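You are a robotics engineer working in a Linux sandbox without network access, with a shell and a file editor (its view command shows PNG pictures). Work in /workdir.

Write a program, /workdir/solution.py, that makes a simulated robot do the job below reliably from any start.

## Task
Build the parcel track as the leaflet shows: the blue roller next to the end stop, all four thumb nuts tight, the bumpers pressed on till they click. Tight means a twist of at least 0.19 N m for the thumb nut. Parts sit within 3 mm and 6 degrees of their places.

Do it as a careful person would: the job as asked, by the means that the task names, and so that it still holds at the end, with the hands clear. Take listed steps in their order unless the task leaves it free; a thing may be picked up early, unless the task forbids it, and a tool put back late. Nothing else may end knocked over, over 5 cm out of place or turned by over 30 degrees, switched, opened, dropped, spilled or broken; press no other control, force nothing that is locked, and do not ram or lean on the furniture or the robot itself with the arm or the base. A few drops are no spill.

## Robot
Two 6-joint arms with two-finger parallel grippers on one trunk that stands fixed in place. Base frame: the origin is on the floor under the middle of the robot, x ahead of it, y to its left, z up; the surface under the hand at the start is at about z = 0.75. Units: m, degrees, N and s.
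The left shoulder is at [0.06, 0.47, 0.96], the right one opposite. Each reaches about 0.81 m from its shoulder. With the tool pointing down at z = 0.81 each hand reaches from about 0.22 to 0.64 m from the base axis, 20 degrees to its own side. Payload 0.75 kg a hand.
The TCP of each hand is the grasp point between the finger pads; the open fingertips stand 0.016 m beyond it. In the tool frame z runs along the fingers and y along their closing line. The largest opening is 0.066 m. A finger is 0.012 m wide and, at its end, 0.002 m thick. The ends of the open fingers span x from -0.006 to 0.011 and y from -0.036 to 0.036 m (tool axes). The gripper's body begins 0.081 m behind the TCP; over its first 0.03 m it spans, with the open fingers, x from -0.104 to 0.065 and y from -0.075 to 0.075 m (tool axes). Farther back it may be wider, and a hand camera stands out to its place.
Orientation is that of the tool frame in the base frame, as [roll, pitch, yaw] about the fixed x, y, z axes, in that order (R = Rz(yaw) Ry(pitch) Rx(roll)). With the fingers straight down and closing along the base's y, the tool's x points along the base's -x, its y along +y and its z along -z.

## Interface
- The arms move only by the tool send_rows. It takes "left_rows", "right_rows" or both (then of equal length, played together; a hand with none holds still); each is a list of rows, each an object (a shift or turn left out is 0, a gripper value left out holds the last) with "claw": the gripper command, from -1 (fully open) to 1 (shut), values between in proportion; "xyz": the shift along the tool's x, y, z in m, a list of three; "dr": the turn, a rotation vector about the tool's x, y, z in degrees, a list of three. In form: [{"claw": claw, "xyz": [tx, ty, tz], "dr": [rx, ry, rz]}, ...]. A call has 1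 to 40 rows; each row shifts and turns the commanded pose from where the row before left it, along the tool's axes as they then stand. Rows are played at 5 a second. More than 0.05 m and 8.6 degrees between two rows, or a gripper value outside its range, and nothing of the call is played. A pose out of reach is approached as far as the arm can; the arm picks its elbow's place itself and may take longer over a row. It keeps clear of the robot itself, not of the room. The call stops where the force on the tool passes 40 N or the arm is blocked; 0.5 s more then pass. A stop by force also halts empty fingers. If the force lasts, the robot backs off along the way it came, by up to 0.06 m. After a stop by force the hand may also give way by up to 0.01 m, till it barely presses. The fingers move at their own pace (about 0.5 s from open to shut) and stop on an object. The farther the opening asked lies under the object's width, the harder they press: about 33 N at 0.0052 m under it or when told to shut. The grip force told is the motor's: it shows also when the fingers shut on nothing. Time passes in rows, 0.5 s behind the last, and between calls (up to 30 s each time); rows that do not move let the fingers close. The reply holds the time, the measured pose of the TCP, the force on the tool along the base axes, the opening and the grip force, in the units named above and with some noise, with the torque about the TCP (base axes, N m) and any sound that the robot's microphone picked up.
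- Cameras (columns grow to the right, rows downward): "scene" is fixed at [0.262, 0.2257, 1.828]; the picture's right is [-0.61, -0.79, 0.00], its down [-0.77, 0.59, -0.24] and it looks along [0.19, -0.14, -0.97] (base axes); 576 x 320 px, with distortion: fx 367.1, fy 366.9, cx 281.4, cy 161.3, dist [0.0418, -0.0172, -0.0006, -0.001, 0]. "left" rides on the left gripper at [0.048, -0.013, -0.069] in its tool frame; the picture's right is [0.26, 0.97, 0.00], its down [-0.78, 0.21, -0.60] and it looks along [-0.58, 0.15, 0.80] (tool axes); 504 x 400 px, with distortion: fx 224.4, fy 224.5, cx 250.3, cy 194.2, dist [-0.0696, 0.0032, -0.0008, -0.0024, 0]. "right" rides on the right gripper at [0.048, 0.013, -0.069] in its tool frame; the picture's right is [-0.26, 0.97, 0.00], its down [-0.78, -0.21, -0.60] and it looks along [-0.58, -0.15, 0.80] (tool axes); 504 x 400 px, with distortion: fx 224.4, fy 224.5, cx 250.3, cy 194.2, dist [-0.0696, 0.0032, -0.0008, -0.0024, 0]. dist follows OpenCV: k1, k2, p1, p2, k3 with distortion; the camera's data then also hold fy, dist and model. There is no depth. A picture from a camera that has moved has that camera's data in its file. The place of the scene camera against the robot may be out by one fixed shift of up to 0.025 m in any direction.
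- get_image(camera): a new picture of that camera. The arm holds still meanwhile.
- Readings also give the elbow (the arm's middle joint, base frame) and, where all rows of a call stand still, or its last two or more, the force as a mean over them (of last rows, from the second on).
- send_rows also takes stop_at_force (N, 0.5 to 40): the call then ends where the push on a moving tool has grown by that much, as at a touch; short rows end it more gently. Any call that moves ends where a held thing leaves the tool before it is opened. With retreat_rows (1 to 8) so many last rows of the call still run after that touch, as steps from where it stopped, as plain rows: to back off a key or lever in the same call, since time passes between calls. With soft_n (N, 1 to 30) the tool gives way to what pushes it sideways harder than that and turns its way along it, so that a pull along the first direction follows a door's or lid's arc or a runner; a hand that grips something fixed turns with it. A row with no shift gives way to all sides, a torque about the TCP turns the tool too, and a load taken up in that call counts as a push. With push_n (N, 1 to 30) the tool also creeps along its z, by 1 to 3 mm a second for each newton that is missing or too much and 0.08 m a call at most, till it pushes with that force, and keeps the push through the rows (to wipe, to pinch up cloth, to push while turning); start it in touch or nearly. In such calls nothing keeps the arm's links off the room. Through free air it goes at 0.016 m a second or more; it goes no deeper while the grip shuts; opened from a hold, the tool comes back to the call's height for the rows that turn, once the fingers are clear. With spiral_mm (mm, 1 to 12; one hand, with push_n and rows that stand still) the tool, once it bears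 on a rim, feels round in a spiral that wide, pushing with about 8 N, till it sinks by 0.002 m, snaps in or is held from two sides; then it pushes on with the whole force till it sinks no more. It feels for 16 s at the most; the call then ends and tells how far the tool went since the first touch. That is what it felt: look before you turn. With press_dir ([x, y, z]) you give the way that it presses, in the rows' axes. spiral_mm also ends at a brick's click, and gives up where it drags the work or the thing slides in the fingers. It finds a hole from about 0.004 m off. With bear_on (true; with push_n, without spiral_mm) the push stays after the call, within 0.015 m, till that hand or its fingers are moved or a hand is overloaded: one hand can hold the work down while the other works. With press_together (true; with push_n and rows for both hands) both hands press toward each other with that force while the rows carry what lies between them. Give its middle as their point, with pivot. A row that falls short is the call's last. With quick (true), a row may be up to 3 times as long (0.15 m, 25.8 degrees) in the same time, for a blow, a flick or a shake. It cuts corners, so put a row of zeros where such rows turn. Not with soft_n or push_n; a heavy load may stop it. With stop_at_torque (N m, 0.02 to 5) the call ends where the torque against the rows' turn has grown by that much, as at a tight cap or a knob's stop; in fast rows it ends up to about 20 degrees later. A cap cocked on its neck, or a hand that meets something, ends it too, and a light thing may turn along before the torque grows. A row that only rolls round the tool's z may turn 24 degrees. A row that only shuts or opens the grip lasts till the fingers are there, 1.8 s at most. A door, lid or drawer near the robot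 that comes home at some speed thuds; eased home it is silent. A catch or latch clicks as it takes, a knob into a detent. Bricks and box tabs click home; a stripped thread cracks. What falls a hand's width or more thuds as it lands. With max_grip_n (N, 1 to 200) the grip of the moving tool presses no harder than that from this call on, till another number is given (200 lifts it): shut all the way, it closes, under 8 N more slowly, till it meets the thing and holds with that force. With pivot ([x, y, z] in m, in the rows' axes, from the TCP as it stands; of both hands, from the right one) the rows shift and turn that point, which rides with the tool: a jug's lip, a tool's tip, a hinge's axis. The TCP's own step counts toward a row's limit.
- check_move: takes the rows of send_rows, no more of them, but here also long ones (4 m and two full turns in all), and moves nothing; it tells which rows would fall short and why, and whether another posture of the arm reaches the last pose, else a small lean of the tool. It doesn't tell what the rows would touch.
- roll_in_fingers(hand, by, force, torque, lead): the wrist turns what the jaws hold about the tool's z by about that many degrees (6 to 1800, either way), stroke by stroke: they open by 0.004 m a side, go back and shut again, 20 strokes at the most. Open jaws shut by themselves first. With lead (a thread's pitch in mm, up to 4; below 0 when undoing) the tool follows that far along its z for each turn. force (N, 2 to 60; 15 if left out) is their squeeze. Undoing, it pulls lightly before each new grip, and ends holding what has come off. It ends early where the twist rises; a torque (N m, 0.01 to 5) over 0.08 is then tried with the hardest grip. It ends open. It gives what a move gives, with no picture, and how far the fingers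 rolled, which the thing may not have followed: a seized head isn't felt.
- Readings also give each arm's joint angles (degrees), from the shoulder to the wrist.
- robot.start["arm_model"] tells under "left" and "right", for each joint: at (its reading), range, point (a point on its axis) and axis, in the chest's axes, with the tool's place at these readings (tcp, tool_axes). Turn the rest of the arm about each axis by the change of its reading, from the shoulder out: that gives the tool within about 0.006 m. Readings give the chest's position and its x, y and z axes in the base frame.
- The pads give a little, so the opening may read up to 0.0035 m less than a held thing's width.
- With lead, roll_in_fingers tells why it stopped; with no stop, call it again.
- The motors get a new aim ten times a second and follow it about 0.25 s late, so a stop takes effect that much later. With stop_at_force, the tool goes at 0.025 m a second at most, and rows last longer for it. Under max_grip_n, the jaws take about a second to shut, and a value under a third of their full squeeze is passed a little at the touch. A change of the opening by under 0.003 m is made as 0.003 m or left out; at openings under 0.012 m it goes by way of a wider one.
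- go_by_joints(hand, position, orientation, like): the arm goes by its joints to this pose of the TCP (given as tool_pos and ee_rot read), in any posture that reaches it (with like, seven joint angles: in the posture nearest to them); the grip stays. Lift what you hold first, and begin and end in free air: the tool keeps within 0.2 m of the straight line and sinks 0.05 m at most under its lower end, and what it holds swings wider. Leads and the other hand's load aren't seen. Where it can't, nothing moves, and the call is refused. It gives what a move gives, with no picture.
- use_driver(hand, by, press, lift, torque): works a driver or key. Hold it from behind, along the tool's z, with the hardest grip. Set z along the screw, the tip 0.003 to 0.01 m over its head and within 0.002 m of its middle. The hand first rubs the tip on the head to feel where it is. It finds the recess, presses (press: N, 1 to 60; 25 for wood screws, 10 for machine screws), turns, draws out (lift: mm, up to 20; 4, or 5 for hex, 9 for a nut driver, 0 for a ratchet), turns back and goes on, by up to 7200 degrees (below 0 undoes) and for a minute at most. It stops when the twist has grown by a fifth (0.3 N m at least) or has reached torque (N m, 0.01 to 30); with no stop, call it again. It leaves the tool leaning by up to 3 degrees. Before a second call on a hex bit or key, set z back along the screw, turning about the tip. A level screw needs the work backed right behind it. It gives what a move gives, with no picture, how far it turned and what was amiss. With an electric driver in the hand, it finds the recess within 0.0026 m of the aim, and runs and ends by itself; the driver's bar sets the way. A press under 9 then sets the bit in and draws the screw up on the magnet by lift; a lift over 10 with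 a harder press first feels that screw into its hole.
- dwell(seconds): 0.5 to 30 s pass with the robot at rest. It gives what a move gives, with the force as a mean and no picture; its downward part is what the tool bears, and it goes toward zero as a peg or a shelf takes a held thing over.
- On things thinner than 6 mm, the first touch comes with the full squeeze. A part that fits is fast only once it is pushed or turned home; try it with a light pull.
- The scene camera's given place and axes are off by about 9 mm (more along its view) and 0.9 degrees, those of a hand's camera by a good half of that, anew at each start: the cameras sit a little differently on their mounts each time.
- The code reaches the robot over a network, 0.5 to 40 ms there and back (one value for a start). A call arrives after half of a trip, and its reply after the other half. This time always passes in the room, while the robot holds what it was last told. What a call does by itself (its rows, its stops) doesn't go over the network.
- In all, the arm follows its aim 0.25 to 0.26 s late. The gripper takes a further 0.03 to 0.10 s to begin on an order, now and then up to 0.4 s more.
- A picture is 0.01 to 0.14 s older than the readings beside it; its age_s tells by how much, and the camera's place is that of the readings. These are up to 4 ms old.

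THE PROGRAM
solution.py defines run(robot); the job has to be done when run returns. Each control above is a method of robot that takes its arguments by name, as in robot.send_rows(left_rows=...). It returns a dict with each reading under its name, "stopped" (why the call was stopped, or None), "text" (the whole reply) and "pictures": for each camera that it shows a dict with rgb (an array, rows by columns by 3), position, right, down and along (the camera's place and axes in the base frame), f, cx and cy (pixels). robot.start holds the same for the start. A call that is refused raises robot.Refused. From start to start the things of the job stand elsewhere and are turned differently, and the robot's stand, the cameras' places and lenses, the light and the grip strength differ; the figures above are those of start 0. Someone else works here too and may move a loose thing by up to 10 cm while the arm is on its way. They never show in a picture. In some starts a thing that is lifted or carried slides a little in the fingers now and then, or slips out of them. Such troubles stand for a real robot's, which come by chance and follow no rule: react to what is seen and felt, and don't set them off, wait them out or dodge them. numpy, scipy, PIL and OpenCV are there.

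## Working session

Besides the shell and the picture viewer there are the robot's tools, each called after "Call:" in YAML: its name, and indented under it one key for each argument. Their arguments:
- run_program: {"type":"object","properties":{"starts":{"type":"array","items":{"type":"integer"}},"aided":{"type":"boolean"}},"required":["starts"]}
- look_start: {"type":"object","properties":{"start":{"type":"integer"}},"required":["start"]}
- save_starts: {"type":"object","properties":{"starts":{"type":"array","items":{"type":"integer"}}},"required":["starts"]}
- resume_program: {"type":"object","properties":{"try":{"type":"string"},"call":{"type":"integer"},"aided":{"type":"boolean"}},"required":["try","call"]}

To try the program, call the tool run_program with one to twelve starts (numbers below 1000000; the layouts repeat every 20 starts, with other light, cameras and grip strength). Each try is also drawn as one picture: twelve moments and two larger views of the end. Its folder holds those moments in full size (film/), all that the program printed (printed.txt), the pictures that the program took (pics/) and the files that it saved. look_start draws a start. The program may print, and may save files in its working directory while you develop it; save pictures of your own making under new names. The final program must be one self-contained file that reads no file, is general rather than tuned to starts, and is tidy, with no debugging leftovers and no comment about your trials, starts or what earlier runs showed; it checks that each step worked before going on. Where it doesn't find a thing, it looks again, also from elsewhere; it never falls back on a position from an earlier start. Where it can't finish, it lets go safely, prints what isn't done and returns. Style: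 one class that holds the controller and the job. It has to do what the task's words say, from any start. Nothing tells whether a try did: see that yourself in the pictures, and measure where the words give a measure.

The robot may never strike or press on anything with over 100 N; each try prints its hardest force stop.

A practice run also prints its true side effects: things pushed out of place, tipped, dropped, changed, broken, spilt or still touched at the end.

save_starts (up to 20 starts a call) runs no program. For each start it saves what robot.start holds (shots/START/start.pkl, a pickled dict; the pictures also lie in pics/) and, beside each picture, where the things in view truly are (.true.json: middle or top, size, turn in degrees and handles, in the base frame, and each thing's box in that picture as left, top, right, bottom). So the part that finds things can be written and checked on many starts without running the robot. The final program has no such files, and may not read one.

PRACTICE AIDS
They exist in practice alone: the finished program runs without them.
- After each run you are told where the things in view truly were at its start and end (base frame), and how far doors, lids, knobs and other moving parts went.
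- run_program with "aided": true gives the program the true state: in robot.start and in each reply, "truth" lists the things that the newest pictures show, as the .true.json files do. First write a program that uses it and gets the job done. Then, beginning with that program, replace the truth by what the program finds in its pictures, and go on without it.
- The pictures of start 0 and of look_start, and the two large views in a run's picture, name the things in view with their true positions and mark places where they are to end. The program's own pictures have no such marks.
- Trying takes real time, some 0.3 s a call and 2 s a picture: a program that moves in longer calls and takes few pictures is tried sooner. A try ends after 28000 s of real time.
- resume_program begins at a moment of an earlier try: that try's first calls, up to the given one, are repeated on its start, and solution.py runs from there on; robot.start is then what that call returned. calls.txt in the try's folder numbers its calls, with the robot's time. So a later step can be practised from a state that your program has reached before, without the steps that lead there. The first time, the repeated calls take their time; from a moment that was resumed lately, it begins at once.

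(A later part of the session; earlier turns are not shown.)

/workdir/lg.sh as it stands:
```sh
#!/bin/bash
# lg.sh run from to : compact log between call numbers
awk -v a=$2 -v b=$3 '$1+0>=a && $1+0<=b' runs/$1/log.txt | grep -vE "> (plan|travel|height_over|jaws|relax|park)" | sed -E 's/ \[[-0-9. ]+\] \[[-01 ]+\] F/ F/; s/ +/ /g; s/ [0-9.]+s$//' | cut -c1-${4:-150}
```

Call:
run_program:
  starts: [100,108,109,111,112,114,117,119,75,78,83,133]
  aided: true

```text
start 100: the program ran to its end; ended at 1933 s after 885 calls; force stops 0; side effects: none; picture: runs/025_start100/film.png
truly, at the start (base frame, m): steel roller middle [0.549, 0.395, 0.771], turned 0.0 degrees; steel roller middle [0.345, 0.395, 0.771], turned 0.0 degrees; steel roller middle [0.6, 0.395, 0.771], turned 0.0 degrees; steel roller middle [0.396, 0.395, 0.771], turned 0.0 degrees; steel roller middle [0.651, 0.395, 0.771], turned 0.0 degrees; steel roller middle [0.498, 0.395, 0.771], turned 0.0 degrees; brake roller middle [0.447, 0.395, 0.771], turned 0.0 degrees; end stop middle [0.5, -0.33, 0.789], turned -90.0 degrees; side guide middle [0.422, 0.05, 0.765], turned -90.0 degrees; side guide middle [0.318, 0.04, 0.765], turned -94.0 degrees; entry bumper middle [0.621, -0.211, 0.769], turned -15.0 degrees; thumb nut middle [0.53, -0.2, 0.767], turned -90.0 degrees; thumb nut middle [0.53, -0.262, 0.767], turned -90.0 degrees; entry bumper middle [0.615, -0.262, 0.769], turned -90.0 degrees; thumb nut middle [0.455, -0.2, 0.767], turned -90.0 degrees; thumb nut middle [0.435, -0.286, 0.767], turned 40.0 degrees
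truly, at the end (base frame, m): steel roller middle [0.56, 0.106, 0.796], turned -90.0 degrees; steel roller middle [0.56, 0.015, 0.796], turned -90.0 degrees; steel roller middle [0.559, 0.153, 0.796], turned -90.0 degrees; steel roller middle [0.561, -0.031, 0.796], turned -90.0 degrees; steel roller middle [0.559, 0.199, 0.796], turned -90.0 degrees; steel roller middle [0.561, 0.061, 0.796], turned -90.0 degrees; brake roller middle [0.56, -0.077, 0.796], turned 90.0 degrees; end stop middle [0.561, -0.121, 0.809], turned -90.0 degrees; side guide middle [0.637, 0.061, 0.811], turned -90.0 degrees; side guide middle [0.485, 0.061, 0.811], turned -90.0 degrees; entry bumper middle [0.636, 0.245, 0.815], turned 25.0 degrees; thumb nut middle [0.484, -0.055, 0.827], turned -70.0 degrees; thumb nut middle [0.636, 0.176, 0.827], turned -14.0 degrees; entry bumper middle [0.484, 0.244, 0.815], turned -27.0 degrees; thumb nut middle [0.636, -0.054, 0.827], turned -19.0 degrees; thumb nut middle [0.484, 0.175, 0.827], turned 36.0 degrees
all done

start 108: the program ran to its end; ended at 1048 s after 383 calls; force stops 0; side effects: none; picture: runs/025_start108/film.png
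truly, at the start (base frame, m): steel roller middle [0.499, 0.295, 0.771], turned 0.0 degrees; steel roller middle [0.295, 0.295, 0.771], turned 0.0 degrees; steel roller middle [0.55, 0.295, 0.771], turned 0.0 degrees; steel roller middle [0.346, 0.295, 0.771], turned 0.0 degrees; steel roller middle [0.601, 0.295, 0.771], turned 0.0 degrees; steel roller middle [0.448, 0.295, 0.771], turned 0.0 degrees; brake roller middle [0.397, 0.295, 0.771], turned 0.0 degrees; end stop middle [0.45, -0.43, 0.789], turned -90.0 degrees; side guide middle [0.372, -0.05, 0.765], turned -90.0 degrees; side guide middle [0.314, 0.014, 0.765], turned -88.0 degrees; entry bumper middle [0.565, -0.3, 0.769], turned -90.0 degrees; thumb nut middle [0.48, -0.3, 0.767], turned -90.0 degrees; thumb nut middle [0.484, -0.389, 0.767], turned 141.0 degrees; entry bumper middle [0.565, -0.362, 0.769], turned -90.0 degrees; thumb nut middle [0.405, -0.3, 0.767], turned -90.0 degrees; thumb nut middle [0.405, -0.362, 0.767], turned -90.0 degrees
truly, at the end (base frame, m): steel roller middle [0.511, 0.006, 0.796], turned -90.0 degrees; steel roller middle [0.295, 0.295, 0.771], turned 0.0 degrees; steel roller middle [0.509, 0.051, 0.796], turned -90.0 degrees; steel roller middle [0.51, -0.086, 0.796], turned -90.0 degrees; steel roller middle [0.601, 0.295, 0.771], turned 0.0 degrees; steel roller middle [0.509, -0.04, 0.796], turned -90.0 degrees; brake roller middle [0.397, 0.295, 0.771], turned 0.0 degrees; end stop middle [0.45, -0.43, 0.789], turned -90.0 degrees; side guide middle [0.372, -0.05, 0.765], turned -90.0 degrees; side guide middle [0.314, 0.014, 0.765], turned -88.0 degrees; entry bumper middle [0.565, -0.3, 0.769], turned -90.0 degrees; thumb nut middle [0.48, -0.3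, 0.767], turned -90.0 degrees; thumb nut middle [0.484, -0.389, 0.767], turned 141.0 degrees; entry bumper middle [0.565, -0.362, 0.769], turned -90.0 degrees; thumb nut middle [0.405, -0.3, 0.767], turned -90.0 degrees; thumb nut middle [0.405, -0.362, 0.767], turned -90.0 degrees
RuntimeError: no steel is to be found

start 109: the program ran to its end; ended at 1916 s after 870 calls; force stops 0; side effects: none; picture: runs/025_start109/film.png
truly, at the start (base frame, m): steel roller middle [0.499, 0.345, 0.771], turned 0.0 degrees; steel roller middle [0.295, 0.345, 0.771], turned 0.0 degrees; steel roller middle [0.55, 0.345, 0.771], turned 0.0 degrees; steel roller middle [0.346, 0.345, 0.771], turned 0.0 degrees; steel roller middle [0.601, 0.345, 0.771], turned 0.0 degrees; steel roller middle [0.448, 0.345, 0.771], turned 0.0 degrees; brake roller middle [0.397, 0.345, 0.771], turned 0.0 degrees; end stop middle [0.45, -0.38, 0.789], turned -90.0 degrees; side guide middle [0.372, 0.0, 0.765], turned -90.0 degrees; side guide middle [0.316, 0.02, 0.765], turned -90.0 degrees; entry bumper middle [0.565, -0.25, 0.769], turned -90.0 degrees; thumb nut middle [0.48, -0.25, 0.767], turned -90.0 degrees; thumb nut middle [0.48, -0.312, 0.767], turned -90.0 degrees; entry bumper middle [0.557, -0.319, 0.769], turned -178.0 degrees; thumb nut middle [0.405, -0.25, 0.767], turned -90.0 degrees; thumb nut middle [0.319, -0.36, 0.767], turned 166.0 degrees
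truly, at the end (base frame, m): steel roller middle [0.51, 0.055, 0.796], turned -90.0 degrees; steel roller middle [0.51, -0.036, 0.796], turned -90.0 degrees; steel roller middle [0.509, 0.101, 0.796], turned -90.0 degrees; steel roller middle [0.51, -0.082, 0.796], turned -90.0 degrees; steel roller middle [0.51, 0.148, 0.796], turned -90.0 degrees; steel roller middle [0.51, 0.01, 0.796], turned -90.0 degrees; brake roller middle [0.509, -0.127, 0.796], turned 90.0 degrees; end stop middle [0.509, -0.172, 0.809], turned -90.0 degrees; side guide middle [0.585, 0.011, 0.811], turned -90.0 degrees; side guide middle [0.432, 0.01, 0.811], turned -90.0 degrees; entry bumper middle [0.585, 0.194, 0.815], turned -79.0 degrees; thumb nut middle [0.432, -0.105, 0.827], turned -62.0 degrees; thumb nut middle [0.585, 0.125, 0.827], turned 9.0 degrees; entry bumper middle [0.433, 0.194, 0.815], turned -146.0 degrees; thumb nut middle [0.584, -0.105, 0.827], turned -155.0 degrees; thumb nut middle [0.433, 0.125, 0.827], turned 30.0 degrees
all done

start 111: the program ran to its end; ended at 2382 s after 1110 calls; force stops 0; side effects: none; picture: runs/025_start111/film.png
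truly, at the start (base frame, m): steel roller middle [0.599, 0.295, 0.771], turned 0.0 degrees; steel roller middle [0.395, 0.295, 0.771], turned 0.0 degrees; steel roller middle [0.65, 0.295, 0.771], turned 0.0 degrees; steel roller middle [0.446, 0.295, 0.771], turned 0.0 degrees; steel roller middle [0.701, 0.295, 0.771], turned 0.0 degrees; steel roller middle [0.548, 0.295, 0.771], turned 0.0 degrees; brake roller middle [0.497, 0.295, 0.771], turned 0.0 degrees; end stop middle [0.55, -0.43, 0.789], turned -90.0 degrees; side guide middle [0.472, -0.05, 0.765], turned -90.0 degrees; side guide middle [0.388, -0.034, 0.765], turned -98.0 degrees; entry bumper middle [0.665, -0.3, 0.769], turned -90.0 degrees; thumb nut middle [0.58, -0.3, 0.767], turned -90.0 degrees; thumb nut middle [0.58, -0.362, 0.767], turned -90.0 degrees; entry bumper middle [0.665, -0.362, 0.769], turned -90.0 degrees; thumb nut middle [0.505, -0.3, 0.767], turned -90.0 degrees; thumb nut middle [0.401, -0.332, 0.767], turned -12.0 degrees
truly, at the end (base frame, m): steel roller middle [0.611, -0.041, 0.796], turned -90.0 degrees; steel roller middle [0.611, 0.052, 0.796], turned -90.0 degrees; steel roller middle [0.61, -0.086, 0.796], turned 90.0 degrees; steel roller middle [0.611, 0.006, 0.796], turned -90.0 degrees; steel roller middle [0.611, -0.132, 0.796], turned 90.0 degrees; steel roller middle [0.61, 0.098, 0.796], turned -90.0 degrees; brake roller middle [0.609, -0.178, 0.796], turned 90.0 degrees; end stop middle [0.61, -0.222, 0.809], turned -90.0 degrees; side guide middle [0.687, -0.041, 0.811], turned -90.0 degrees; side guide middle [0.534, -0.039, 0.811], turned -90.0 degrees; entry bumper middle [0.686, 0.144, 0.815], turned -114.0 degrees; thumb nut middle [0.533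, -0.155, 0.827], turned -65.0 degrees; thumb nut middle [0.534, 0.075, 0.827], turned -51.0 degrees; entry bumper middle [0.534, 0.144, 0.815], turned -70.0 degrees; thumb nut middle [0.685, -0.155, 0.827], turned -178.0 degrees; thumb nut middle [0.686, 0.075, 0.827], turned -36.0 degrees
all done

start 112: the program ran to its end; ended at 2382 s after 1011 calls; force stops 1, the hardest at 41 N; side effects: none; picture: runs/025_start112/film.png
truly, at the start (base frame, m): steel roller middle [0.449, 0.295, 0.771], turned 0.0 degrees; steel roller middle [0.245, 0.295, 0.771], turned 0.0 degrees; steel roller middle [0.5, 0.295, 0.771], turned 0.0 degrees; steel roller middle [0.296, 0.295, 0.771], turned 0.0 degrees; steel roller middle [0.551, 0.295, 0.771], turned 0.0 degrees; steel roller middle [0.398, 0.295, 0.771], turned 0.0 degrees; brake roller middle [0.347, 0.295, 0.771], turned 0.0 degrees; end stop middle [0.4, -0.43, 0.789], turned -90.0 degrees; side guide middle [0.322, -0.05, 0.765], turned -90.0 degrees; side guide middle [0.236, -0.093, 0.765], turned -84.0 degrees; entry bumper middle [0.515, -0.3, 0.769], turned -90.0 degrees; thumb nut middle [0.43, -0.3, 0.767], turned -90.0 degrees; thumb nut middle [0.433, -0.371, 0.767], turned 6.0 degrees; entry bumper middle [0.515, -0.362, 0.769], turned -90.0 degrees; thumb nut middle [0.355, -0.3, 0.767], turned -90.0 degrees; thumb nut middle [0.269, -0.405, 0.767], turned 175.0 degrees
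truly, at the end (base frame, m): steel roller middle [0.457, 0.005, 0.796], turned -91.0 degrees; steel roller middle [0.459, -0.086, 0.796], turned -90.0 degrees; steel roller middle [0.458, 0.052, 0.796], turned -91.0 degrees; steel roller middle [0.459, -0.132, 0.796], turned -90.0 degrees; steel roller middle [0.458, 0.098, 0.796], turned -90.0 degrees; steel roller middle [0.458, -0.04, 0.796], turned -90.0 degrees; brake roller middle [0.459, -0.178, 0.796], turned -90.0 degrees; end stop middle [0.458, -0.222, 0.809], turned -90.0 degrees; side guide middle [0.535, -0.04, 0.811], turned -90.0 degrees; side guide middle [0.382, -0.039, 0.811], turned -90.0 degrees; entry bumper middle [0.535, 0.143, 0.815], turned -124.0 degrees; thumb nut middle [0.382, -0.155, 0.827], turned -58.0 degrees; thumb nut middle [0.535, 0.074, 0.827], turned 84.0 degrees; entry bumper middle [0.383, 0.144, 0.816], turned -57.0 degrees; thumb nut middle [0.534, -0.156, 0.827], turned -2.0 degrees; thumb nut middle [0.383, 0.075, 0.827], turned -149.0 degrees
RuntimeError: no bumper is to be found

start 114: the program ran to its end; ended at 1801 s after 831 calls; force stops 0; side effects: none; picture: runs/025_start114/film.png
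truly, at the start (base frame, m): steel roller middle [0.499, 0.395, 0.771], turned 0.0 degrees; steel roller middle [0.295, 0.395, 0.771], turned 0.0 degrees; steel roller middle [0.55, 0.395, 0.771], turned 0.0 degrees; steel roller middle [0.346, 0.395, 0.771], turned 0.0 degrees; steel roller middle [0.601, 0.395, 0.771], turned 0.0 degrees; steel roller middle [0.448, 0.395, 0.771], turned 0.0 degrees; brake roller middle [0.397, 0.395, 0.771], turned 0.0 degrees; end stop middle [0.45, -0.33, 0.789], turned -90.0 degrees; side guide middle [0.372, 0.05, 0.765], turned -90.0 degrees; side guide middle [0.316, 0.07, 0.765], turned -90.0 degrees; entry bumper middle [0.565, -0.2, 0.769], turned -90.0 degrees; thumb nut middle [0.48, -0.2, 0.767], turned -90.0 degrees; thumb nut middle [0.477, -0.28, 0.767], turned 77.0 degrees; entry bumper middle [0.565, -0.262, 0.769], turned -90.0 degrees; thumb nut middle [0.405, -0.2, 0.767], turned -90.0 degrees; thumb nut middle [0.306, -0.274, 0.767], turned -23.0 degrees
truly, at the end (base frame, m): steel roller middle [0.51, 0.106, 0.796], turned -90.0 degrees; steel roller middle [0.51, 0.013, 0.796], turned -90.0 degrees; steel roller middle [0.51, 0.152, 0.796], turned -90.0 degrees; steel roller middle [0.51, -0.032, 0.796], turned -90.0 degrees; steel roller middle [0.509, 0.198, 0.796], turned -90.0 degrees; steel roller middle [0.509, 0.06, 0.796], turned -90.0 degrees; brake roller middle [0.511, -0.078, 0.796], turned -90.0 degrees; end stop middle [0.51, -0.122, 0.809], turned -90.0 degrees; side guide middle [0.586, 0.059, 0.811], turned -90.0 degrees; side guide middle [0.434, 0.06, 0.811], turned -90.0 degrees; entry bumper middle [0.586, 0.244, 0.815], turned -89.0 degrees; thumb nut middle [0.434, -0.055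, 0.827], turned -72.0 degrees; thumb nut middle [0.434, 0.175, 0.827], turned 131.0 degrees; entry bumper middle [0.434, 0.244, 0.815], turned -119.0 degrees; thumb nut middle [0.586, -0.055, 0.827], turned -137.0 degrees; thumb nut middle [0.586, 0.175, 0.827], turned 25.0 degrees
all done

start 117: the program ran to its end; ended at 1838 s after 841 calls; force stops 0; side effects: none; picture: runs/025_start117/film.png
truly, at the start (base frame, m): steel roller middle [0.499, 0.395, 0.771], turned 0.0 degrees; steel roller middle [0.295, 0.395, 0.771], turned 0.0 degrees; steel roller middle [0.55, 0.395, 0.771], turned 0.0 degrees; steel roller middle [0.346, 0.395, 0.771], turned 0.0 degrees; steel roller middle [0.601, 0.395, 0.771], turned 0.0 degrees; steel roller middle [0.448, 0.395, 0.771], turned 0.0 degrees; brake roller middle [0.397, 0.395, 0.771], turned 0.0 degrees; end stop middle [0.45, -0.33, 0.789], turned -90.0 degrees; side guide middle [0.372, 0.05, 0.765], turned -90.0 degrees; side guide middle [0.316, 0.07, 0.765], turned -90.0 degrees; entry bumper middle [0.565, -0.2, 0.769], turned -90.0 degrees; thumb nut middle [0.48, -0.2, 0.767], turned -90.0 degrees; thumb nut middle [0.48, -0.262, 0.767], turned -90.0 degrees; entry bumper middle [0.565, -0.262, 0.769], turned -90.0 degrees; thumb nut middle [0.405, -0.2, 0.767], turned -90.0 degrees; thumb nut middle [0.394, -0.288, 0.767], turned 155.0 degrees
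truly, at the end (base frame, m): steel roller middle [0.508, 0.105, 0.796], turned -90.0 degrees; steel roller middle [0.507, 0.014, 0.796], turned -90.0 degrees; steel roller middle [0.507, 0.152, 0.796], turned -90.0 degrees; steel roller middle [0.508, -0.032, 0.796], turned -90.0 degrees; steel roller middle [0.508, 0.198, 0.796], turned -90.0 degrees; steel roller middle [0.508, 0.059, 0.796], turned -90.0 degrees; brake roller middle [0.507, -0.078, 0.796], turned 90.0 degrees; end stop middle [0.508, -0.122, 0.809], turned -90.0 degrees; side guide middle [0.432, 0.061, 0.811], turned -90.0 degrees; side guide middle [0.583, 0.06, 0.811], turned -90.0 degrees; entry bumper middle [0.584, 0.243, 0.815], turned -61.0 degrees; thumb nut middle [0.431, -0.055, 0.827], turned -116.0 degrees; thumb nut middle [0.583, 0.174, 0.827], turned 24.0 degrees; entry bumper middle [0.432, 0.244, 0.815], turned -62.0 degrees; thumb nut middle [0.583, -0.056, 0.827], turned -31.0 degrees; thumb nut middle [0.431, 0.175, 0.827], turned -118.0 degrees
all done

start 119: the program ran to its end; ended at 1136 s after 411 calls; force stops 0; side effects: none; picture: runs/025_start119/film.png
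truly, at the start (base frame, m): steel roller middle [0.499, 0.395, 0.771], turned 0.0 degrees; steel roller middle [0.295, 0.395, 0.771], turned 0.0 degrees; steel roller middle [0.55, 0.395, 0.771], turned 0.0 degrees; steel roller middle [0.346, 0.395, 0.771], turned 0.0 degrees; steel roller middle [0.601, 0.395, 0.771], turned 0.0 degrees; steel roller middle [0.448, 0.395, 0.771], turned 0.0 degrees; brake roller middle [0.397, 0.395, 0.771], turned 0.0 degrees; end stop middle [0.45, -0.33, 0.789], turned -90.0 degrees; side guide middle [0.372, 0.05, 0.765], turned -90.0 degrees; side guide middle [0.316, 0.07, 0.765], turned -90.0 degrees; entry bumper middle [0.565, -0.2, 0.769], turned -90.0 degrees; thumb nut middle [0.48, -0.2, 0.767], turned -90.0 degrees; thumb nut middle [0.48, -0.262, 0.767], turned -90.0 degrees; entry bumper middle [0.568, -0.293, 0.769], turned 108.0 degrees; thumb nut middle [0.405, -0.2, 0.767], turned -90.0 degrees; thumb nut middle [0.387, -0.291, 0.767], turned 146.0 degrees
truly, at the end (base frame, m): steel roller middle [0.51, 0.105, 0.796], turned -90.0 degrees; steel roller middle [0.51, 0.06, 0.796], turned -90.0 degrees; steel roller middle [0.509, 0.152, 0.796], turned -90.0 degrees; steel roller middle [0.51, -0.032, 0.796], turned -90.0 degrees; steel roller middle [0.601, 0.395, 0.771], turned 0.0 degrees; steel roller middle [0.511, 0.014, 0.796], turned -90.0 degrees; brake roller middle [0.397, 0.395, 0.771], turned 0.0 degrees; end stop middle [0.45, -0.33, 0.789], turned -90.0 degrees; side guide middle [0.372, 0.05, 0.765], turned -90.0 degrees; side guide middle [0.316, 0.07, 0.765], turned -90.0 degrees; entry bumper middle [0.565, -0.2, 0.769], turned -90.0 degrees; thumb nut middle [0.48, -0.2, 0.767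], turned -90.0 degrees; thumb nut middle [0.48, -0.262, 0.767], turned -90.0 degrees; entry bumper middle [0.568, -0.293, 0.769], turned 108.0 degrees; thumb nut middle [0.405, -0.2, 0.767], turned -90.0 degrees; thumb nut middle [0.387, -0.291, 0.767], turned 146.0 degrees
RuntimeError: no steel is to be found

start 75: the program ran to its end; ended at 2420 s after 1234 calls; force stops 1, the hardest at 40 N; side effects: none; picture: runs/025_start75/film.png
truly, at the start (base frame, m): steel roller middle [0.599, 0.395, 0.771], turned 0.0 degrees; steel roller middle [0.395, 0.395, 0.771], turned 0.0 degrees; steel roller middle [0.65, 0.395, 0.771], turned 0.0 degrees; steel roller middle [0.446, 0.395, 0.771], turned 0.0 degrees; steel roller middle [0.701, 0.395, 0.771], turned 0.0 degrees; steel roller middle [0.548, 0.395, 0.771], turned 0.0 degrees; brake roller middle [0.497, 0.395, 0.771], turned 0.0 degrees; end stop middle [0.55, -0.33, 0.789], turned -90.0 degrees; side guide middle [0.472, 0.05, 0.765], turned -90.0 degrees; side guide middle [0.388, -0.057, 0.765], turned 96.0 degrees; entry bumper middle [0.665, -0.2, 0.769], turned -90.0 degrees; thumb nut middle [0.58, -0.2, 0.767], turned -90.0 degrees; thumb nut middle [0.58, -0.262, 0.767], turned -90.0 degrees; entry bumper middle [0.665, -0.262, 0.769], turned -90.0 degrees; thumb nut middle [0.505, -0.2, 0.767], turned -90.0 degrees; thumb nut middle [0.47, -0.277, 0.767], turned -32.0 degrees
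truly, at the end (base frame, m): steel roller middle [0.61, 0.152, 0.796], turned -91.0 degrees; steel roller middle [0.609, 0.06, 0.796], turned -90.0 degrees; steel roller middle [0.611, 0.198, 0.796], turned -91.0 degrees; steel roller middle [0.611, 0.014, 0.796], turned -90.0 degrees; steel roller middle [0.61, -0.031, 0.796], turned -90.0 degrees; steel roller middle [0.609, 0.107, 0.796], turned -90.0 degrees; brake roller middle [0.61, -0.077, 0.796], turned -90.0 degrees; end stop middle [0.609, -0.122, 0.809], turned -90.0 degrees; side guide middle [0.687, 0.06, 0.811], turned -90.0 degrees; side guide middle [0.534, 0.06, 0.811], turned 90.0 degrees; entry bumper middle [0.687, 0.244, 0.815], turned -91.0 degrees; thumb nut middle [0.685, -0.055, 0.827], turned -177.0 degrees; thumb nut middle [0.535, 0.176, 0.827], turned 104.0 degrees; entry bumper middle [0.535, 0.245, 0.815], turned -79.0 degrees; thumb nut middle [0.533, -0.054, 0.827], turned -50.0 degrees; thumb nut middle [0.687, 0.175, 0.827], turned 26.0 degrees
all done

start 78: the program ran to its end; ended at 1838 s after 840 calls; force stops 0; side effects: none; picture: runs/025_start78/film.png
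truly, at the start (base frame, m): steel roller middle [0.499, 0.395, 0.771], turned 0.0 degrees; steel roller middle [0.295, 0.395, 0.771], turned 0.0 degrees; steel roller middle [0.55, 0.395, 0.771], turned 0.0 degrees; steel roller middle [0.346, 0.395, 0.771], turned 0.0 degrees; steel roller middle [0.601, 0.395, 0.771], turned 0.0 degrees; steel roller middle [0.448, 0.395, 0.771], turned 0.0 degrees; brake roller middle [0.397, 0.395, 0.771], turned 0.0 degrees; end stop middle [0.45, -0.33, 0.789], turned -90.0 degrees; side guide middle [0.372, 0.05, 0.765], turned -90.0 degrees; side guide middle [0.298, 0.106, 0.765], turned -76.0 degrees; entry bumper middle [0.565, -0.2, 0.769], turned -90.0 degrees; thumb nut middle [0.48, -0.2, 0.767], turned -90.0 degrees; thumb nut middle [0.483, -0.274, 0.767], turned -113.0 degrees; entry bumper middle [0.565, -0.262, 0.769], turned -90.0 degrees; thumb nut middle [0.405, -0.2, 0.767], turned -90.0 degrees; thumb nut middle [0.319, -0.281, 0.767], turned -106.0 degrees
truly, at the end (base frame, m): steel roller middle [0.51, 0.106, 0.796], turned -90.0 degrees; steel roller middle [0.511, 0.014, 0.796], turned -90.0 degrees; steel roller middle [0.51, 0.152, 0.796], turned -90.0 degrees; steel roller middle [0.511, -0.032, 0.796], turned -90.0 degrees; steel roller middle [0.509, 0.199, 0.796], turned -90.0 degrees; steel roller middle [0.509, 0.06, 0.796], turned -90.0 degrees; brake roller middle [0.51, -0.077, 0.796], turned 90.0 degrees; end stop middle [0.51, -0.122, 0.809], turned -90.0 degrees; side guide middle [0.587, 0.061, 0.811], turned -90.0 degrees; side guide middle [0.435, 0.06, 0.811], turned -90.0 degrees; entry bumper middle [0.587, 0.244, 0.815], turned -68.0 degrees; thumb nut middle [0.434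, -0.055, 0.827], turned -63.0 degrees; thumb nut middle [0.434, 0.175, 0.827], turned -13.0 degrees; entry bumper middle [0.435, 0.244, 0.815], turned -69.0 degrees; thumb nut middle [0.586, -0.055, 0.827], turned -174.0 degrees; thumb nut middle [0.586, 0.175, 0.827], turned -92.0 degrees
all done

start 83: the program ran to its end; ended at 2155 s after 982 calls; force stops 0; side effects: none; picture: runs/025_start83/film.png
truly, at the start (base frame, m): steel roller middle [0.549, 0.245, 0.771], turned 0.0 degrees; steel roller middle [0.345, 0.245, 0.771], turned 0.0 degrees; steel roller middle [0.6, 0.245, 0.771], turned 0.0 degrees; steel roller middle [0.396, 0.245, 0.771], turned 0.0 degrees; steel roller middle [0.651, 0.245, 0.771], turned 0.0 degrees; steel roller middle [0.498, 0.245, 0.771], turned 0.0 degrees; brake roller middle [0.447, 0.245, 0.771], turned 0.0 degrees; end stop middle [0.5, -0.48, 0.789], turned -90.0 degrees; side guide middle [0.422, -0.1, 0.765], turned -90.0 degrees; side guide middle [0.366, -0.08, 0.765], turned -90.0 degrees; entry bumper middle [0.615, -0.35, 0.769], turned -90.0 degrees; thumb nut middle [0.53, -0.35, 0.767], turned -90.0 degrees; thumb nut middle [0.53, -0.412, 0.767], turned -90.0 degrees; entry bumper middle [0.622, -0.461, 0.769], turned 98.0 degrees; thumb nut middle [0.455, -0.35, 0.767], turned -90.0 degrees; thumb nut middle [0.424, -0.431, 0.767], turned -93.0 degrees
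truly, at the end (base frame, m): steel roller middle [0.561, -0.09, 0.796], turned 90.0 degrees; steel roller middle [0.559, 0.002, 0.796], turned -90.0 degrees; steel roller middle [0.561, -0.136, 0.796], turned 90.0 degrees; steel roller middle [0.559, -0.044, 0.796], turned -90.0 degrees; steel roller middle [0.56, -0.182, 0.796], turned -90.0 degrees; steel roller middle [0.558, 0.048, 0.796], turned -90.0 degrees; brake roller middle [0.561, -0.228, 0.796], turned 90.0 degrees; end stop middle [0.56, -0.272, 0.809], turned -90.0 degrees; side guide middle [0.636, -0.091, 0.811], turned -90.0 degrees; side guide middle [0.483, -0.091, 0.811], turned -90.0 degrees; entry bumper middle [0.635, 0.094, 0.815], turned -130.0 degrees; thumb nut middle [0.483, -0.205, 0.827], turned -65.0 degrees; thumb nut middle [0.483, 0.025, 0.827], turned -55.0 degrees; entry bumper middle [0.483, 0.094, 0.815], turned -172.0 degrees; thumb nut middle [0.635, -0.205, 0.827], turned -21.0 degrees; thumb nut middle [0.635, 0.025, 0.827], turned -10.0 degrees
all done

start 133: the program ran to its end; ended at 2245 s after 1128 calls; force stops 0; side effects: none; picture: runs/025_start133/film.png
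truly, at the start (base frame, m): steel roller middle [0.599, 0.395, 0.771], turned 0.0 degrees; steel roller middle [0.395, 0.395, 0.771], turned 0.0 degrees; steel roller middle [0.65, 0.395, 0.771], turned 0.0 degrees; steel roller middle [0.446, 0.395, 0.771], turned 0.0 degrees; steel roller middle [0.701, 0.395, 0.771], turned 0.0 degrees; steel roller middle [0.548, 0.395, 0.771], turned 0.0 degrees; brake roller middle [0.497, 0.395, 0.771], turned 0.0 degrees; end stop middle [0.55, -0.33, 0.789], turned -90.0 degrees; side guide middle [0.472, 0.05, 0.765], turned -90.0 degrees; side guide middle [0.388, 0.122, 0.765], turned 96.0 degrees; entry bumper middle [0.665, -0.2, 0.769], turned -90.0 degrees; thumb nut middle [0.58, -0.2, 0.767], turned -90.0 degrees; thumb nut middle [0.58, -0.262, 0.767], turned -90.0 degrees; entry bumper middle [0.665, -0.262, 0.769], turned -90.0 degrees; thumb nut middle [0.505, -0.2, 0.767], turned -90.0 degrees; thumb nut middle [0.412, -0.281, 0.767], turned 45.0 degrees
truly, at the end (base frame, m): steel roller middle [0.609, 0.153, 0.796], turned -90.0 degrees; steel roller middle [0.608, 0.061, 0.796], turned -90.0 degrees; steel roller middle [0.608, 0.198, 0.796], turned -90.0 degrees; steel roller middle [0.608, 0.015, 0.796], turned -90.0 degrees; steel roller middle [0.61, -0.031, 0.796], turned -90.0 degrees; steel roller middle [0.609, 0.106, 0.796], turned -90.0 degrees; brake roller middle [0.611, -0.077, 0.796], turned -90.0 degrees; end stop middle [0.611, -0.121, 0.809], turned -90.0 degrees; side guide middle [0.686, 0.062, 0.811], turned -90.0 degrees; side guide middle [0.532, 0.061, 0.811], turned 90.0 degrees; entry bumper middle [0.684, 0.245, 0.815], turned -110.0 degrees; thumb nut middle [0.533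, -0.055, 0.827], turned -97.0 degrees; thumb nut middle [0.684, 0.176, 0.827], turned -105.0 degrees; entry bumper middle [0.532, 0.244, 0.815], turned -59.0 degrees; thumb nut middle [0.685, -0.054, 0.827], turned 163.0 degrees; thumb nut middle [0.532, 0.175, 0.827], turned 56.0 degrees
all done
```

```bash
cd /workdir && ./sm.py 025
```

```text
== 100 st2+28 st6+28 st1+31 st3+29 st4+29 st5+26 bl1+39 st1+24 gu1+47 gu2+29 nu3+144 nu2+82 nu1+121 nu4+104 bu1+38 
   FAIL@842 16 bumper bumper 2 is not where it was [fit_bumper, take, pick, seize]
    bu2+48
    * shifted 3 83st 282gu 826bu
== 108 st1+36 st2+44 st4+32 st3+32 
   FAIL@203 5 steel no steel is to be found [seek]
    
   FAIL@233 5 steel no steel is to be found [seek]
    
   FAIL@263 5 steel no steel is to be found [seek]
    
   FAIL@293 5 steel no steel is to be found [seek]
    
   FAIL@323 5 steel no steel is to be found [seek]
    
   FAIL@353 5 steel no steel is to be found [seek]
    
   FAIL@383 5 steel no steel is to be found [seek]
   
== 109 st1+27 st6+52 st2+29 st3+29 st4+27 st5+30 bl1+37 st1+34 gu1+33 gu2+43 nu2+105 nu1+82 nu4+111 
   FAIL@696 14 nut nut 3 is not where it was [fit_nut, take, pick, seize]
    nu3+118 bu2+39 bu1+36
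    * shifted 1 241bl
== 111 st2+29 st6+29 st1+29 st4+50 
   FAIL@214 5 steel steel 5 does not sit in its place [fit_long, confirm]
    
   FAIL@252 5 steel steel 5 does not sit in its place [fit_long, confirm]
    st5+115 st3+42 bl1+44 st1+32 gu1+38 gu2+27 nu1+136 nu2+96 nu4+221 nu3+113 bu1+36 bu2+35
    * shifted 3 252st 342bl 734nu
== 112 st3+37 st1+33 st2+24 st4+29 st5+27 st6+30 bl1+37 st1+35 gu1+21 gu2+28 nu1+93 nu2+95 nu3+126 nu4+103 bu2+37 
   FAIL@829 16 bumper bumper 1 does not click [fit_bumper]
    
   FAIL@861 16 bumper no bumper is to be found [seek]
    
   FAIL@891 16 bumper no bumper is to be found [seek]
    
   FAIL@921 16 bumper no bumper is to be found [seek]
    
   FAIL@951 16 bumper no bumper is to be found [seek]
    
   FAIL@981 16 bumper no bumper is to be found [seek]
    
   FAIL@1011 16 bumper no bumper is to be found [seek]
   
    * the force on the tool passed its limit at # N (the 1 830
== 114 st2+27 st6+28 st1+27 st4+26 st3+24 st5+33 bl1+40 st1+46 gu1+27 gu2+31 nu2+118 nu1+82 nu3+102 nu4+106 bu1+36 bu2+42
== 117 st1+27 st6+27 st2+27 st3+24 st5+27 st4+31 bl1+39 st1+43 
   FAIL@287 9 guide the left arm was stopped: the held thing left the tool [fit_long, thread, line_up, travel, drive, drive, send, send]
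    gu1+40 gu2+28 nu1+121 nu2+95 nu3+101 nu4+103 bu2+37 bu1+35
    * the held thing left the tool; the commanded pose i 1 287
== 119 st1+31 st2+31 st3+34 st5+50 st4+26 
   FAIL@231 6 steel no steel is to be found [seek]
    
   FAIL@261 6 steel no steel is to be found [seek]
    
   FAIL@291 6 steel no steel is to be found [seek]
    
   FAIL@321 6 steel no steel is to be found [seek]
    
   FAIL@351 6 steel no steel is to be found [seek]
    
   FAIL@381 6 steel no steel is to be found [seek]
    
   FAIL@411 6 steel no steel is to be found [seek]
   
== 133 st1+28 st5+40 st2+26 st3+28 st6+24 st4+50 bl1+44 st1+26 gu1+33 
   FAIL@341 10 guide guide 2 is not where it was [fit_long, fetch, pick, seize]
    gu2+38 nu2+345 nu3+100 nu1+130 nu4+105 bu2+37 bu1+36
    * shifted 1 383nu
== 75 st1+24 st6+30 st2+38 st4+28 st3+31 st5+38 bl1+47 st1+29 gu1+37 gu2+27 
   FAIL@399 11 nut the right arm cannot reach there [fit_nut, start_nut, settle, glide, line, reach]
    nu1+426 nu4+107 nu3+139 nu2+114 bu1+41 bu2+40
    * shifted 1 399nu
    * the force on the tool passed its limit at # N (the 1 432
== 78 st1+31 st6+32 st2+25 st3+27 st4+28 st5+29 bl1+41 st1+29 gu1+31 gu2+27 nu2+113 nu1+83 nu3+98 
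   FAIL@635 14 nut nut 4 is not where it was [fit_nut, take, pick, seize]
    nu4+119 bu2+47 bu1+44
    * shifted 1 246bl
== 83 st5+29 st6+25 st4+26 st2+42 st1+41 st3+49 bl1+37 st1+52 gu2+55 gu1+28 nu4+97 nu3+87 nu2+175 
   FAIL@786 14 nut nut 1 is not where it was [fit_nut, take, pick, seize]
    nu1+130 bu2+37 bu1+34
    * shifted 3 171st 793fr 927bu
```

```bash
cd /workdir && ./lg.sh 025_start108 165 203 130 | grep -v drive | head -70; echo; ./lg.sh 025_start119 195 231 130 | grep -v drive | head -50
```

```text
169 374 v062 r frame ok 0.69 242 [0.1 -0.0 -0.1|0.0 -0.1 -0.0] far 0.7
169 374 v062 r steel 3 ok 0.59 104 [0.3 0.2 0.0|0.0 0.2 -0.0] far 0.4 [ 1.3 -0.4 -0.9]
170 374 v063 l frame ok 0.77 61 [0.1 0.1 -0.1|-0.0 0.0 0.0] far 0.4
170 374 v063 l steel 3 ok 0.78 91 [-0.1 0.0 0.2|-0.0 -0.1 0.0] far 1.0 [ 1.2 -0.2 0.2]
170 374 height_over 13.4
172 377 v064 r frame ok 0.70 254 [0.1 -0.1 -0.1|-0.0 -0.0 -0.0] far 0.6
172 377 v064 r steel 3 ok 0.62 91 [-0.2 -0.1 0.5|-0.0 0.3 -0.0] far 0.5 [ 0.8 -0.7 0.1]
173 377 v065 l frame ok 0.65 60 [-0.0 0.0 0.1|0.0 -0.0 -0.0] far 0.4
173 377 v065 l steel 3 ok 0.82 104 [0.2 -0.0 0.1|0.0 -0.3 0.1] far 1.5 [ 1.1 -0.6 0.4]
173 377 height_over 0.7
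173 377 > release left steel 3 frame
174 379 op 0.0248 27.4 F [-3.5, 3.1, -2.7] [-0.08, -0.18, -0.02] at [0.5106 0.0526 0.8043]
175 380 op 0.034 0.0 F [-4.0, 3.6, -2.0] [-0.06, -0.18, -0.01] at [0.5104 0.0526 0.8046]
176 382 > confirm left steel 3
177 382 v066 r frame ok 0.72 289 [-0.1 0.0 0.0|-0.0 -0.1 0.0] far 0.8
177 382 v066 r steel 3 ok 0.52 86 [-0.6 -0.6 -0.4|-0.0 0.3 -0.1] far 1.1 [ 0.6 0.1 -0.5]
177 382 > sits steel 3
177 382 sits True [ 0.6 0.2 0.1 -0.6 0.7 0.9]
178 389 DONE steel 3 {'centre': [0.509, 0.051, 0.796], 'yaw': -90.0, 'tilt': 90, 'foot_top_z': [0.783, 0.809]}
178 389 CHECKPOINT 04
178 389 STEP 5 steel [ 0. 0.138 -0.008] 0
178 389 > seek steel
178 389 > survey
180 396 v067 s frame ok 0.57 68 [0.4 -0.5 -0.3|-0.0 0.0 0.0] far 0.5
180 396 > spot
180 396 v067 s stop 1 NO 0.18 7 [-3.1 -0.3 0.1|0.0 -0.0 1.8] far 0.8 [-70.8 -14.8 0. ]
180 396 v067 s stop 1 NO 0.21 7 [2.3 1.0 0.0|0.0 -0.0 1.8] far 0.7 [ 76.7 -19.8 0. ]
180 396 v067 s stop 1 NO 0.42 25 [0.8 0.4 0.0|0.0 0.0 2.0] far 0.6 [-13.3 -12.3 0. ]
180 396 v067 s stop 1 NO 0.41 21 [0.8 -0.7 0.1|-0.0 0.0 2.2] far 0.6 [21.7 -7.3 0. ]
180 396 v067 s guide 1 ok 0.91 102 [0.6 1.5 0.4|-0.1 0.1 2.3] far 0.7 [1. 1.5 0. ]
180 396 v067 s guide 2 ok 0.78 66 [-0.9 0.2 0.1|0.0 -0.0 -0.0] far 0.2 [ 1.4 -19.9 0. ]
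180 396 v067 s blue 1 NO 0.37 36 [2.5 -2.1 -0.1|-0.0 -0.0 -1.8] far 0.8 [-10.3 5.1 0. ]
180 396 v067 s bumper 1 ok 0.57 18 [0.1 0.8 -0.1|-0.0 0.0 0.0] far 0.2 [ 2.1 -3.9 -0. ]
180 396 v067 s bumper 2 ok 0.89 20 [1.2 -1.0 0.1|0.0 -0.0 0.0] far 0.4 [ 0.8 -2.9 0. ]
180 396 v067 s nut 1 ok 0.54 20 [-0.2 -1.9 0.0|-0.0 0.0 -0.0] far 0.4 [-0.8 1. 0. ]
180 396 v067 s nut 2 ok 0.47 14 [-1.1 -0.3 -0.0|-0.0 0.0 -0.0] far 0.3 [-1.7 2.1 -0. ]
180 396 v067 s nut 3 ok 0.48 17 [0.2 -1.5 0.0|-0.0 0.0 -0.0] far 0.3 [-2. 5.4 0. ]
180 396 > face right 0.24
181 403 face right dist 240 [ 0.71 -0.15 -0.69] [ 59. -27. 158. -38. 45. 97.]
182 403 > spot
183 407 > face left 0.24
184 412 face left dist 240 [ 0.36 -0.63 -0.69] [ -1. -20. 152. -42. 38. 89.]
185 412 > spot
186 417 > face right 0.24
187 422 face right dist 240 [ 0.71 0.15 -0.69] [ 73. -1. 134. -41. 38. 90.]
188 422 > spot
188 422 v070 r steel 5 NO 0.06 5 [-0.1 4.5 -0.1|0.2 0.0 1.1] far 0.8 [ -59. -173.6 -25. ]
189 427 > face left 0.24
190 434 face left dist 240 [-0.08 -0.72 -0.69] [-34. 12. 115. -38. 44. 86.]
191 434 > spot
191 434 v071 l steel 5 NO 0.14 20 [1.0 -4.4 0.8|-0.1 -0.2 -7.7] far 2.1 [-75.2 131.9 -25. ]
191 434 v071 l steel 5 NO 0.00 0 [0.0 0.0 0.0|0.0 0.0 0.0] far 0.0 [ -56.2 -177.1 0. ]
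191 434 v071 l steel 5 NO 0.33 3 [-11.9 10.4 -1.1|0.3 0.4 -1.9] far 3.0 [ -33.7 -152.1 0. ]
191 434 v071 l steel 5 NO 0.00 0 [0.0 0.0 0.0|0.0 0.0 0.0] far 0.0 [ -68.7 -149.6 0. ]
191 434 v071 l steel 5 NO 0.26 16 [-6.3 1.8 0.2|0.0 0.2 2.5] far 1.4 [ -71.2 -209.6 0. ]
192 441 > face right 0.24
193 445 face right dist 240 [ 0.49 0.54 -0.69] [-10. 7. 123. 43. 39. -90.]
194 445 > spot
195 450 > face left 0.24
196 455 face left dist 240 [ 0.36 -0.63 -0.69] [ -1. 12. 115. -38. 43. 84.]
197 455 > spot
197 455 v073 l steel 5 NO 0.52 101 [-3.5 1.2 -1.5|-0.0 0.2 0.4] far 0.8 [ 8. -2.4 0. ]
198 461 > face right 0.24
199 466 face right dist 240 [ 0.73 0. -0.69] [ 50. 17. 107. -34. 40. 72.]
200 466 > spot
201 472 > face left 0.24
202 477 face left dist 240 [ 0.22 -0.69 -0.69] [-28. 26. 93. -30. 42. 62.]
203 477 > spot
203 477 FAIL 5 steel no steel is to be found ['seek']

197 437 v074 r frame ok 0.70 225 [-0.1 -0.0 -0.0|-0.0 -0.0 -0.0] far 0.5
197 437 v074 r steel 4 ok 0.59 102 [0.3 0.2 0.1|0.0 -0.1 -0.0] far 0.4 [ 1. -0. -1.1]
198 437 v075 l frame ok 0.79 119 [0.6 0.2 -0.1|-0.0 -0.0 0.1] far 1.3
198 437 v075 l steel 4 ok 0.64 106 [0.0 0.0 0.1|-0.0 -0.0 0.0] far 0.5 [ 1. -0. -0.2]
198 437 height_over 12.2
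200 440 v076 r frame ok 0.73 241 [0.1 -0.1 -0.1|-0.0 -0.0 -0.0] far 0.6
200 440 v076 r steel 4 ok 0.73 104 [0.2 0.1 -0.3|0.0 -0.4 -0.0] far 0.4 [ 1.3 -0.7 -0.6]
201 440 v077 l frame ok 0.73 118 [-0.1 0.1 -0.2|-0.0 0.0 0.0] far 0.8
201 440 v077 l steel 4 ok 0.76 121 [-0.0 0.0 0.1|0.0 0.0 0.1] far 0.9 [ 1.1 -0.9 -0.7]
201 440 height_over -0.3
201 440 > release left steel 4 frame
202 442 op 0.0249 33.6 F [2.3, -1.7, -1.0] [0.14, 0.12, -0.03] at [0.5113 0.1511 0.8066]
203 443 op 0.0339 0.0 F [2.3, -2.3, -1.8] [0.18, 0.14, -0.01] at [0.5114 0.1507 0.8067]
204 445 > confirm left steel 4
205 445 v078 r frame ok 0.70 267 [-0.1 0.0 -0.0|-0.0 -0.0 -0.0] far 0.2
205 445 v078 r steel 4 ok 0.66 106 [-0.4 0.0 -0.4|-0.0 -0.2 0.1] far 0.6 [ 1.6 -1.1 -0.2]
205 445 > sits steel 4
205 445 sits True [ 0.4 0.2 0.5 -0.4 0.1 0. ]
206 452 DONE steel 4 {'centre': [0.509, 0.152, 0.796], 'yaw': -90.0, 'tilt': 90, 'foot_top_z': [0.783, 0.809]}
206 452 CHECKPOINT 05
206 452 STEP 6 steel [ 0. 0.138 -0.008] 0
206 452 > seek steel
206 452 > survey
208 458 v079 s frame ok 0.54 343 [-0.0 0.0 0.1|-0.1 -0.1 0.0] far 0.6
208 458 > spot
208 458 v079 s stop 1 ok 0.89 58 [0.1 -0.8 -0.4|0.2 0.0 0.0] far 0.5 [-1.4 -0.7 0. ]
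208 458 v079 s guide 1 ok 0.88 108 [0.7 0.8 -0.3|-0.0 -0.1 -0.1] far 0.3 [-0.3 0.7 0. ]
208 458 v079 s guide 2 ok 0.87 92 [-0.6 -1.3 0.1|0.0 0.0 -0.1] far 0.3 [-0.5 1.3 -0. ]
208 458 v079 s blue 1 ok 0.66 52 [0.0 -1.7 -0.2|-0.0 -0.0 -0.0] far 0.4 [-1. -1.7 -0. ]
208 458 v079 s bumper 1 ok 1.00 26 [-0.4 -0.5 -0.1|-0.0 -0.0 -0.0] far 0.1 [-2. 0.5 -0. ]
208 458 v079 s bumper 2 ok 0.92 23 [-1.5 -0.4 -0.1|-0.0 -0.0 -0.0] far 0.4 [-2.5 0.1 -0. ]
208 458 v079 s nut 1 ok 0.81 29 [-0.6 0.3 0.0|-0.0 0.0 -0.0] far 0.2 [-1.9 -0.1 -0. ]
208 458 v079 s nut 2 ok 0.89 32 [-0.6 -0.2 0.0|0.0 0.0 -0.0] far 0.1 [-1.9 -0. 0. ]
208 458 v079 s nut 3 ok 0.85 28 [0.1 1.5 0.0|-0.0 0.0 -0.0] far 0.3 [-1.2 -0.9 -0. ]
208 458 v079 s nut 4 ok 0.97 35 [-0.4 0.9 0.0|-0.0 0.0 -0.0] far 0.2 [-1.3 -0.5 -0. ]
208 458 > face right 0.24
209 468 face right dist 240 [ 0.22 0.69 -0.69] [ 3. -11. 145. 41. 42. -101.]
210 468 > spot
210 468 v080 r steel 6 NO 0.07 4 [1.2 -0.1 -0.0|-0.0 -0.0 0.5] far 0.3 [-305.3 -175. -25. ]
211 474 > face left 0.24
212 477 face left dist 240 [ 0.71 0.15 -0.69] [-57. -31. 160. 43. 46. -97.]
213 477 > spot
213 477 v081 l steel 6 NO 0.41 52 [9.9 6.0 1.1|0.3 -0.2 0.2] far 2.4 [-399.6 63. 0. ]
214 481 > face right 0.24
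215 487 face right dist 240 [-0.08 0.72 -0.69] [ 38. 15. 111. 36. 43. -85.]
216 487 > spot
216 487 v082 r steel 6 NO 0.00 0 [0.0 0.0 0.0|0.0 0.0 0.0] far 0.0 [-279.8 -62.5 -25. ]
216 487 v082 r steel 6 NO 0.27 29 [2.2 -0.5 0.5|-0.0 -0.2 9.0] far 2.3 [ -84.8 -127.5 -25. ]
216 487 v082 r steel 6 NO 0.30 30 [0.4 1.8 0.4|0.0 -0.1 9.1] far 2.3 [ -74.8 -130. -25. ]
216 487 v082 r steel 6 NO 0.33 31 [1.2 3.9 0.9|0.1 -0.2 9.0] far 2.4 [ -59.8 -132.5 -25. ]
```

```bash
cd /workdir && ./lg.sh 025_start108 1 36 130 | grep " s " | head -30; ./lg.sh 025_start119 219 231 130 | grep -v drive | grep -E "v0"; python3 - <<'EOF'
import cv2,numpy as np
a=cv2.imread('/workdir/runs/025_start108/v067.jpg');b=cv2.imread('/workdir/runs/025_start119/v079.jpg')
cv2.imwrite('/workdir/v/m.png',np.vstack([a,b]))
EOF
```

```text
13 13 v005 s frame ok 0.55 71 [0.1 -1.4 3.5|-0.3 -0.3 0.4] far 0.6
34 73 v015 s stop 1 NO 0.18 7 [-3.9 0.7 0.7|-0.0 -0.0 1.1] far 0.7 [-68.3 -32.3 0. ]
34 73 v015 s stop 1 NO 0.17 7 [-3.9 0.7 0.6|-0.0 -0.0 0.8] far 0.7 [-70.8 -19.8 0. ]
34 73 v015 s stop 1 NO 0.21 8 [-3.9 0.7 0.9|-0.0 0.0 1.4] far 0.8 [-65.8 -44.8 0. ]
34 73 v015 s stop 1 NO 0.26 9 [3.9 1.6 -0.3|0.1 -0.0 0.8] far 0.8 [ 79.2 -29.8 0. ]
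34 73 v015 s stop 1 NO 0.39 25 [0.6 0.2 -0.4|0.1 0.0 1.5] far 0.4 [-13.3 -14.8 0. ]
34 73 v015 s stop 1 NO 0.34 19 [0.9 0.4 0.6|-0.0 0.1 2.4] far 0.7 [21.7 -9.8 0. ]
34 73 v015 s guide 1 ok 0.92 101 [0.2 3.1 1.2|-0.1 0.1 2.3] far 0.8 [0.9 3.8 0. ]
34 73 v015 s guide 2 ok 0.76 62 [-1.0 0.6 0.2|0.0 -0.0 0.1] far 0.2 [ 1.4 -17.2 -0. ]
34 73 v015 s blue 1 ok 0.61 30 [-0.4 3.6 -0.4|-0.1 0.0 1.1] far 0.7 [-0.7 4.8 -0. ]
34 73 v015 s bumper 1 ok 0.56 17 [0.0 -0.1 -0.2|0.0 0.0 0.0] far 0.1 [ 2. -4.7 -0. ]
34 73 v015 s bumper 2 ok 0.75 18 [0.3 -1.8 0.2|-0.0 -0.0 -0.0] far 0.4 [-0. -3.5 0. ]
34 73 v015 s nut 1 ok 0.54 19 [-0.1 -2.1 0.2|-0.0 0.1 -0.0] far 0.5 [-0.7 1.1 0. ]
34 73 v015 s nut 2 ok 0.45 14 [-1.0 -0.9 0.1|-0.0 0.0 -0.0] far 0.3 [-1.5 1.5 0. ]
34 73 v015 s nut 3 ok 0.56 21 [-0.9 -2.9 0.2|-0.0 0.0 -0.0] far 0.7 [-0.4 1.7 0. ]
219 501 v083 l steel 6 NO 0.12 6 [-4.8 -1.2 0.3|-0.0 0.2 -0.2] far 1.0 [-305.7 81. -25. ]
219 501 v083 l steel 6 NO 0.23 8 [-6.5 5.3 -0.8|0.1 0.2 4.4] far 1.9 [-305.7 -11.5 -25. ]
225 522 v085 l steel 6 NO 0.57 94 [-6.1 -1.0 -1.7|-0.2 0.3 -0.4] far 1.3 [10.4 -2.5 0. ]
231 544 v087 l steel 6 ok 0.67 66 [12.7 2.3 -0.9|0.1 -0.3 -0.1] far 2.6 [-78.3 35.2 -25. ]
```

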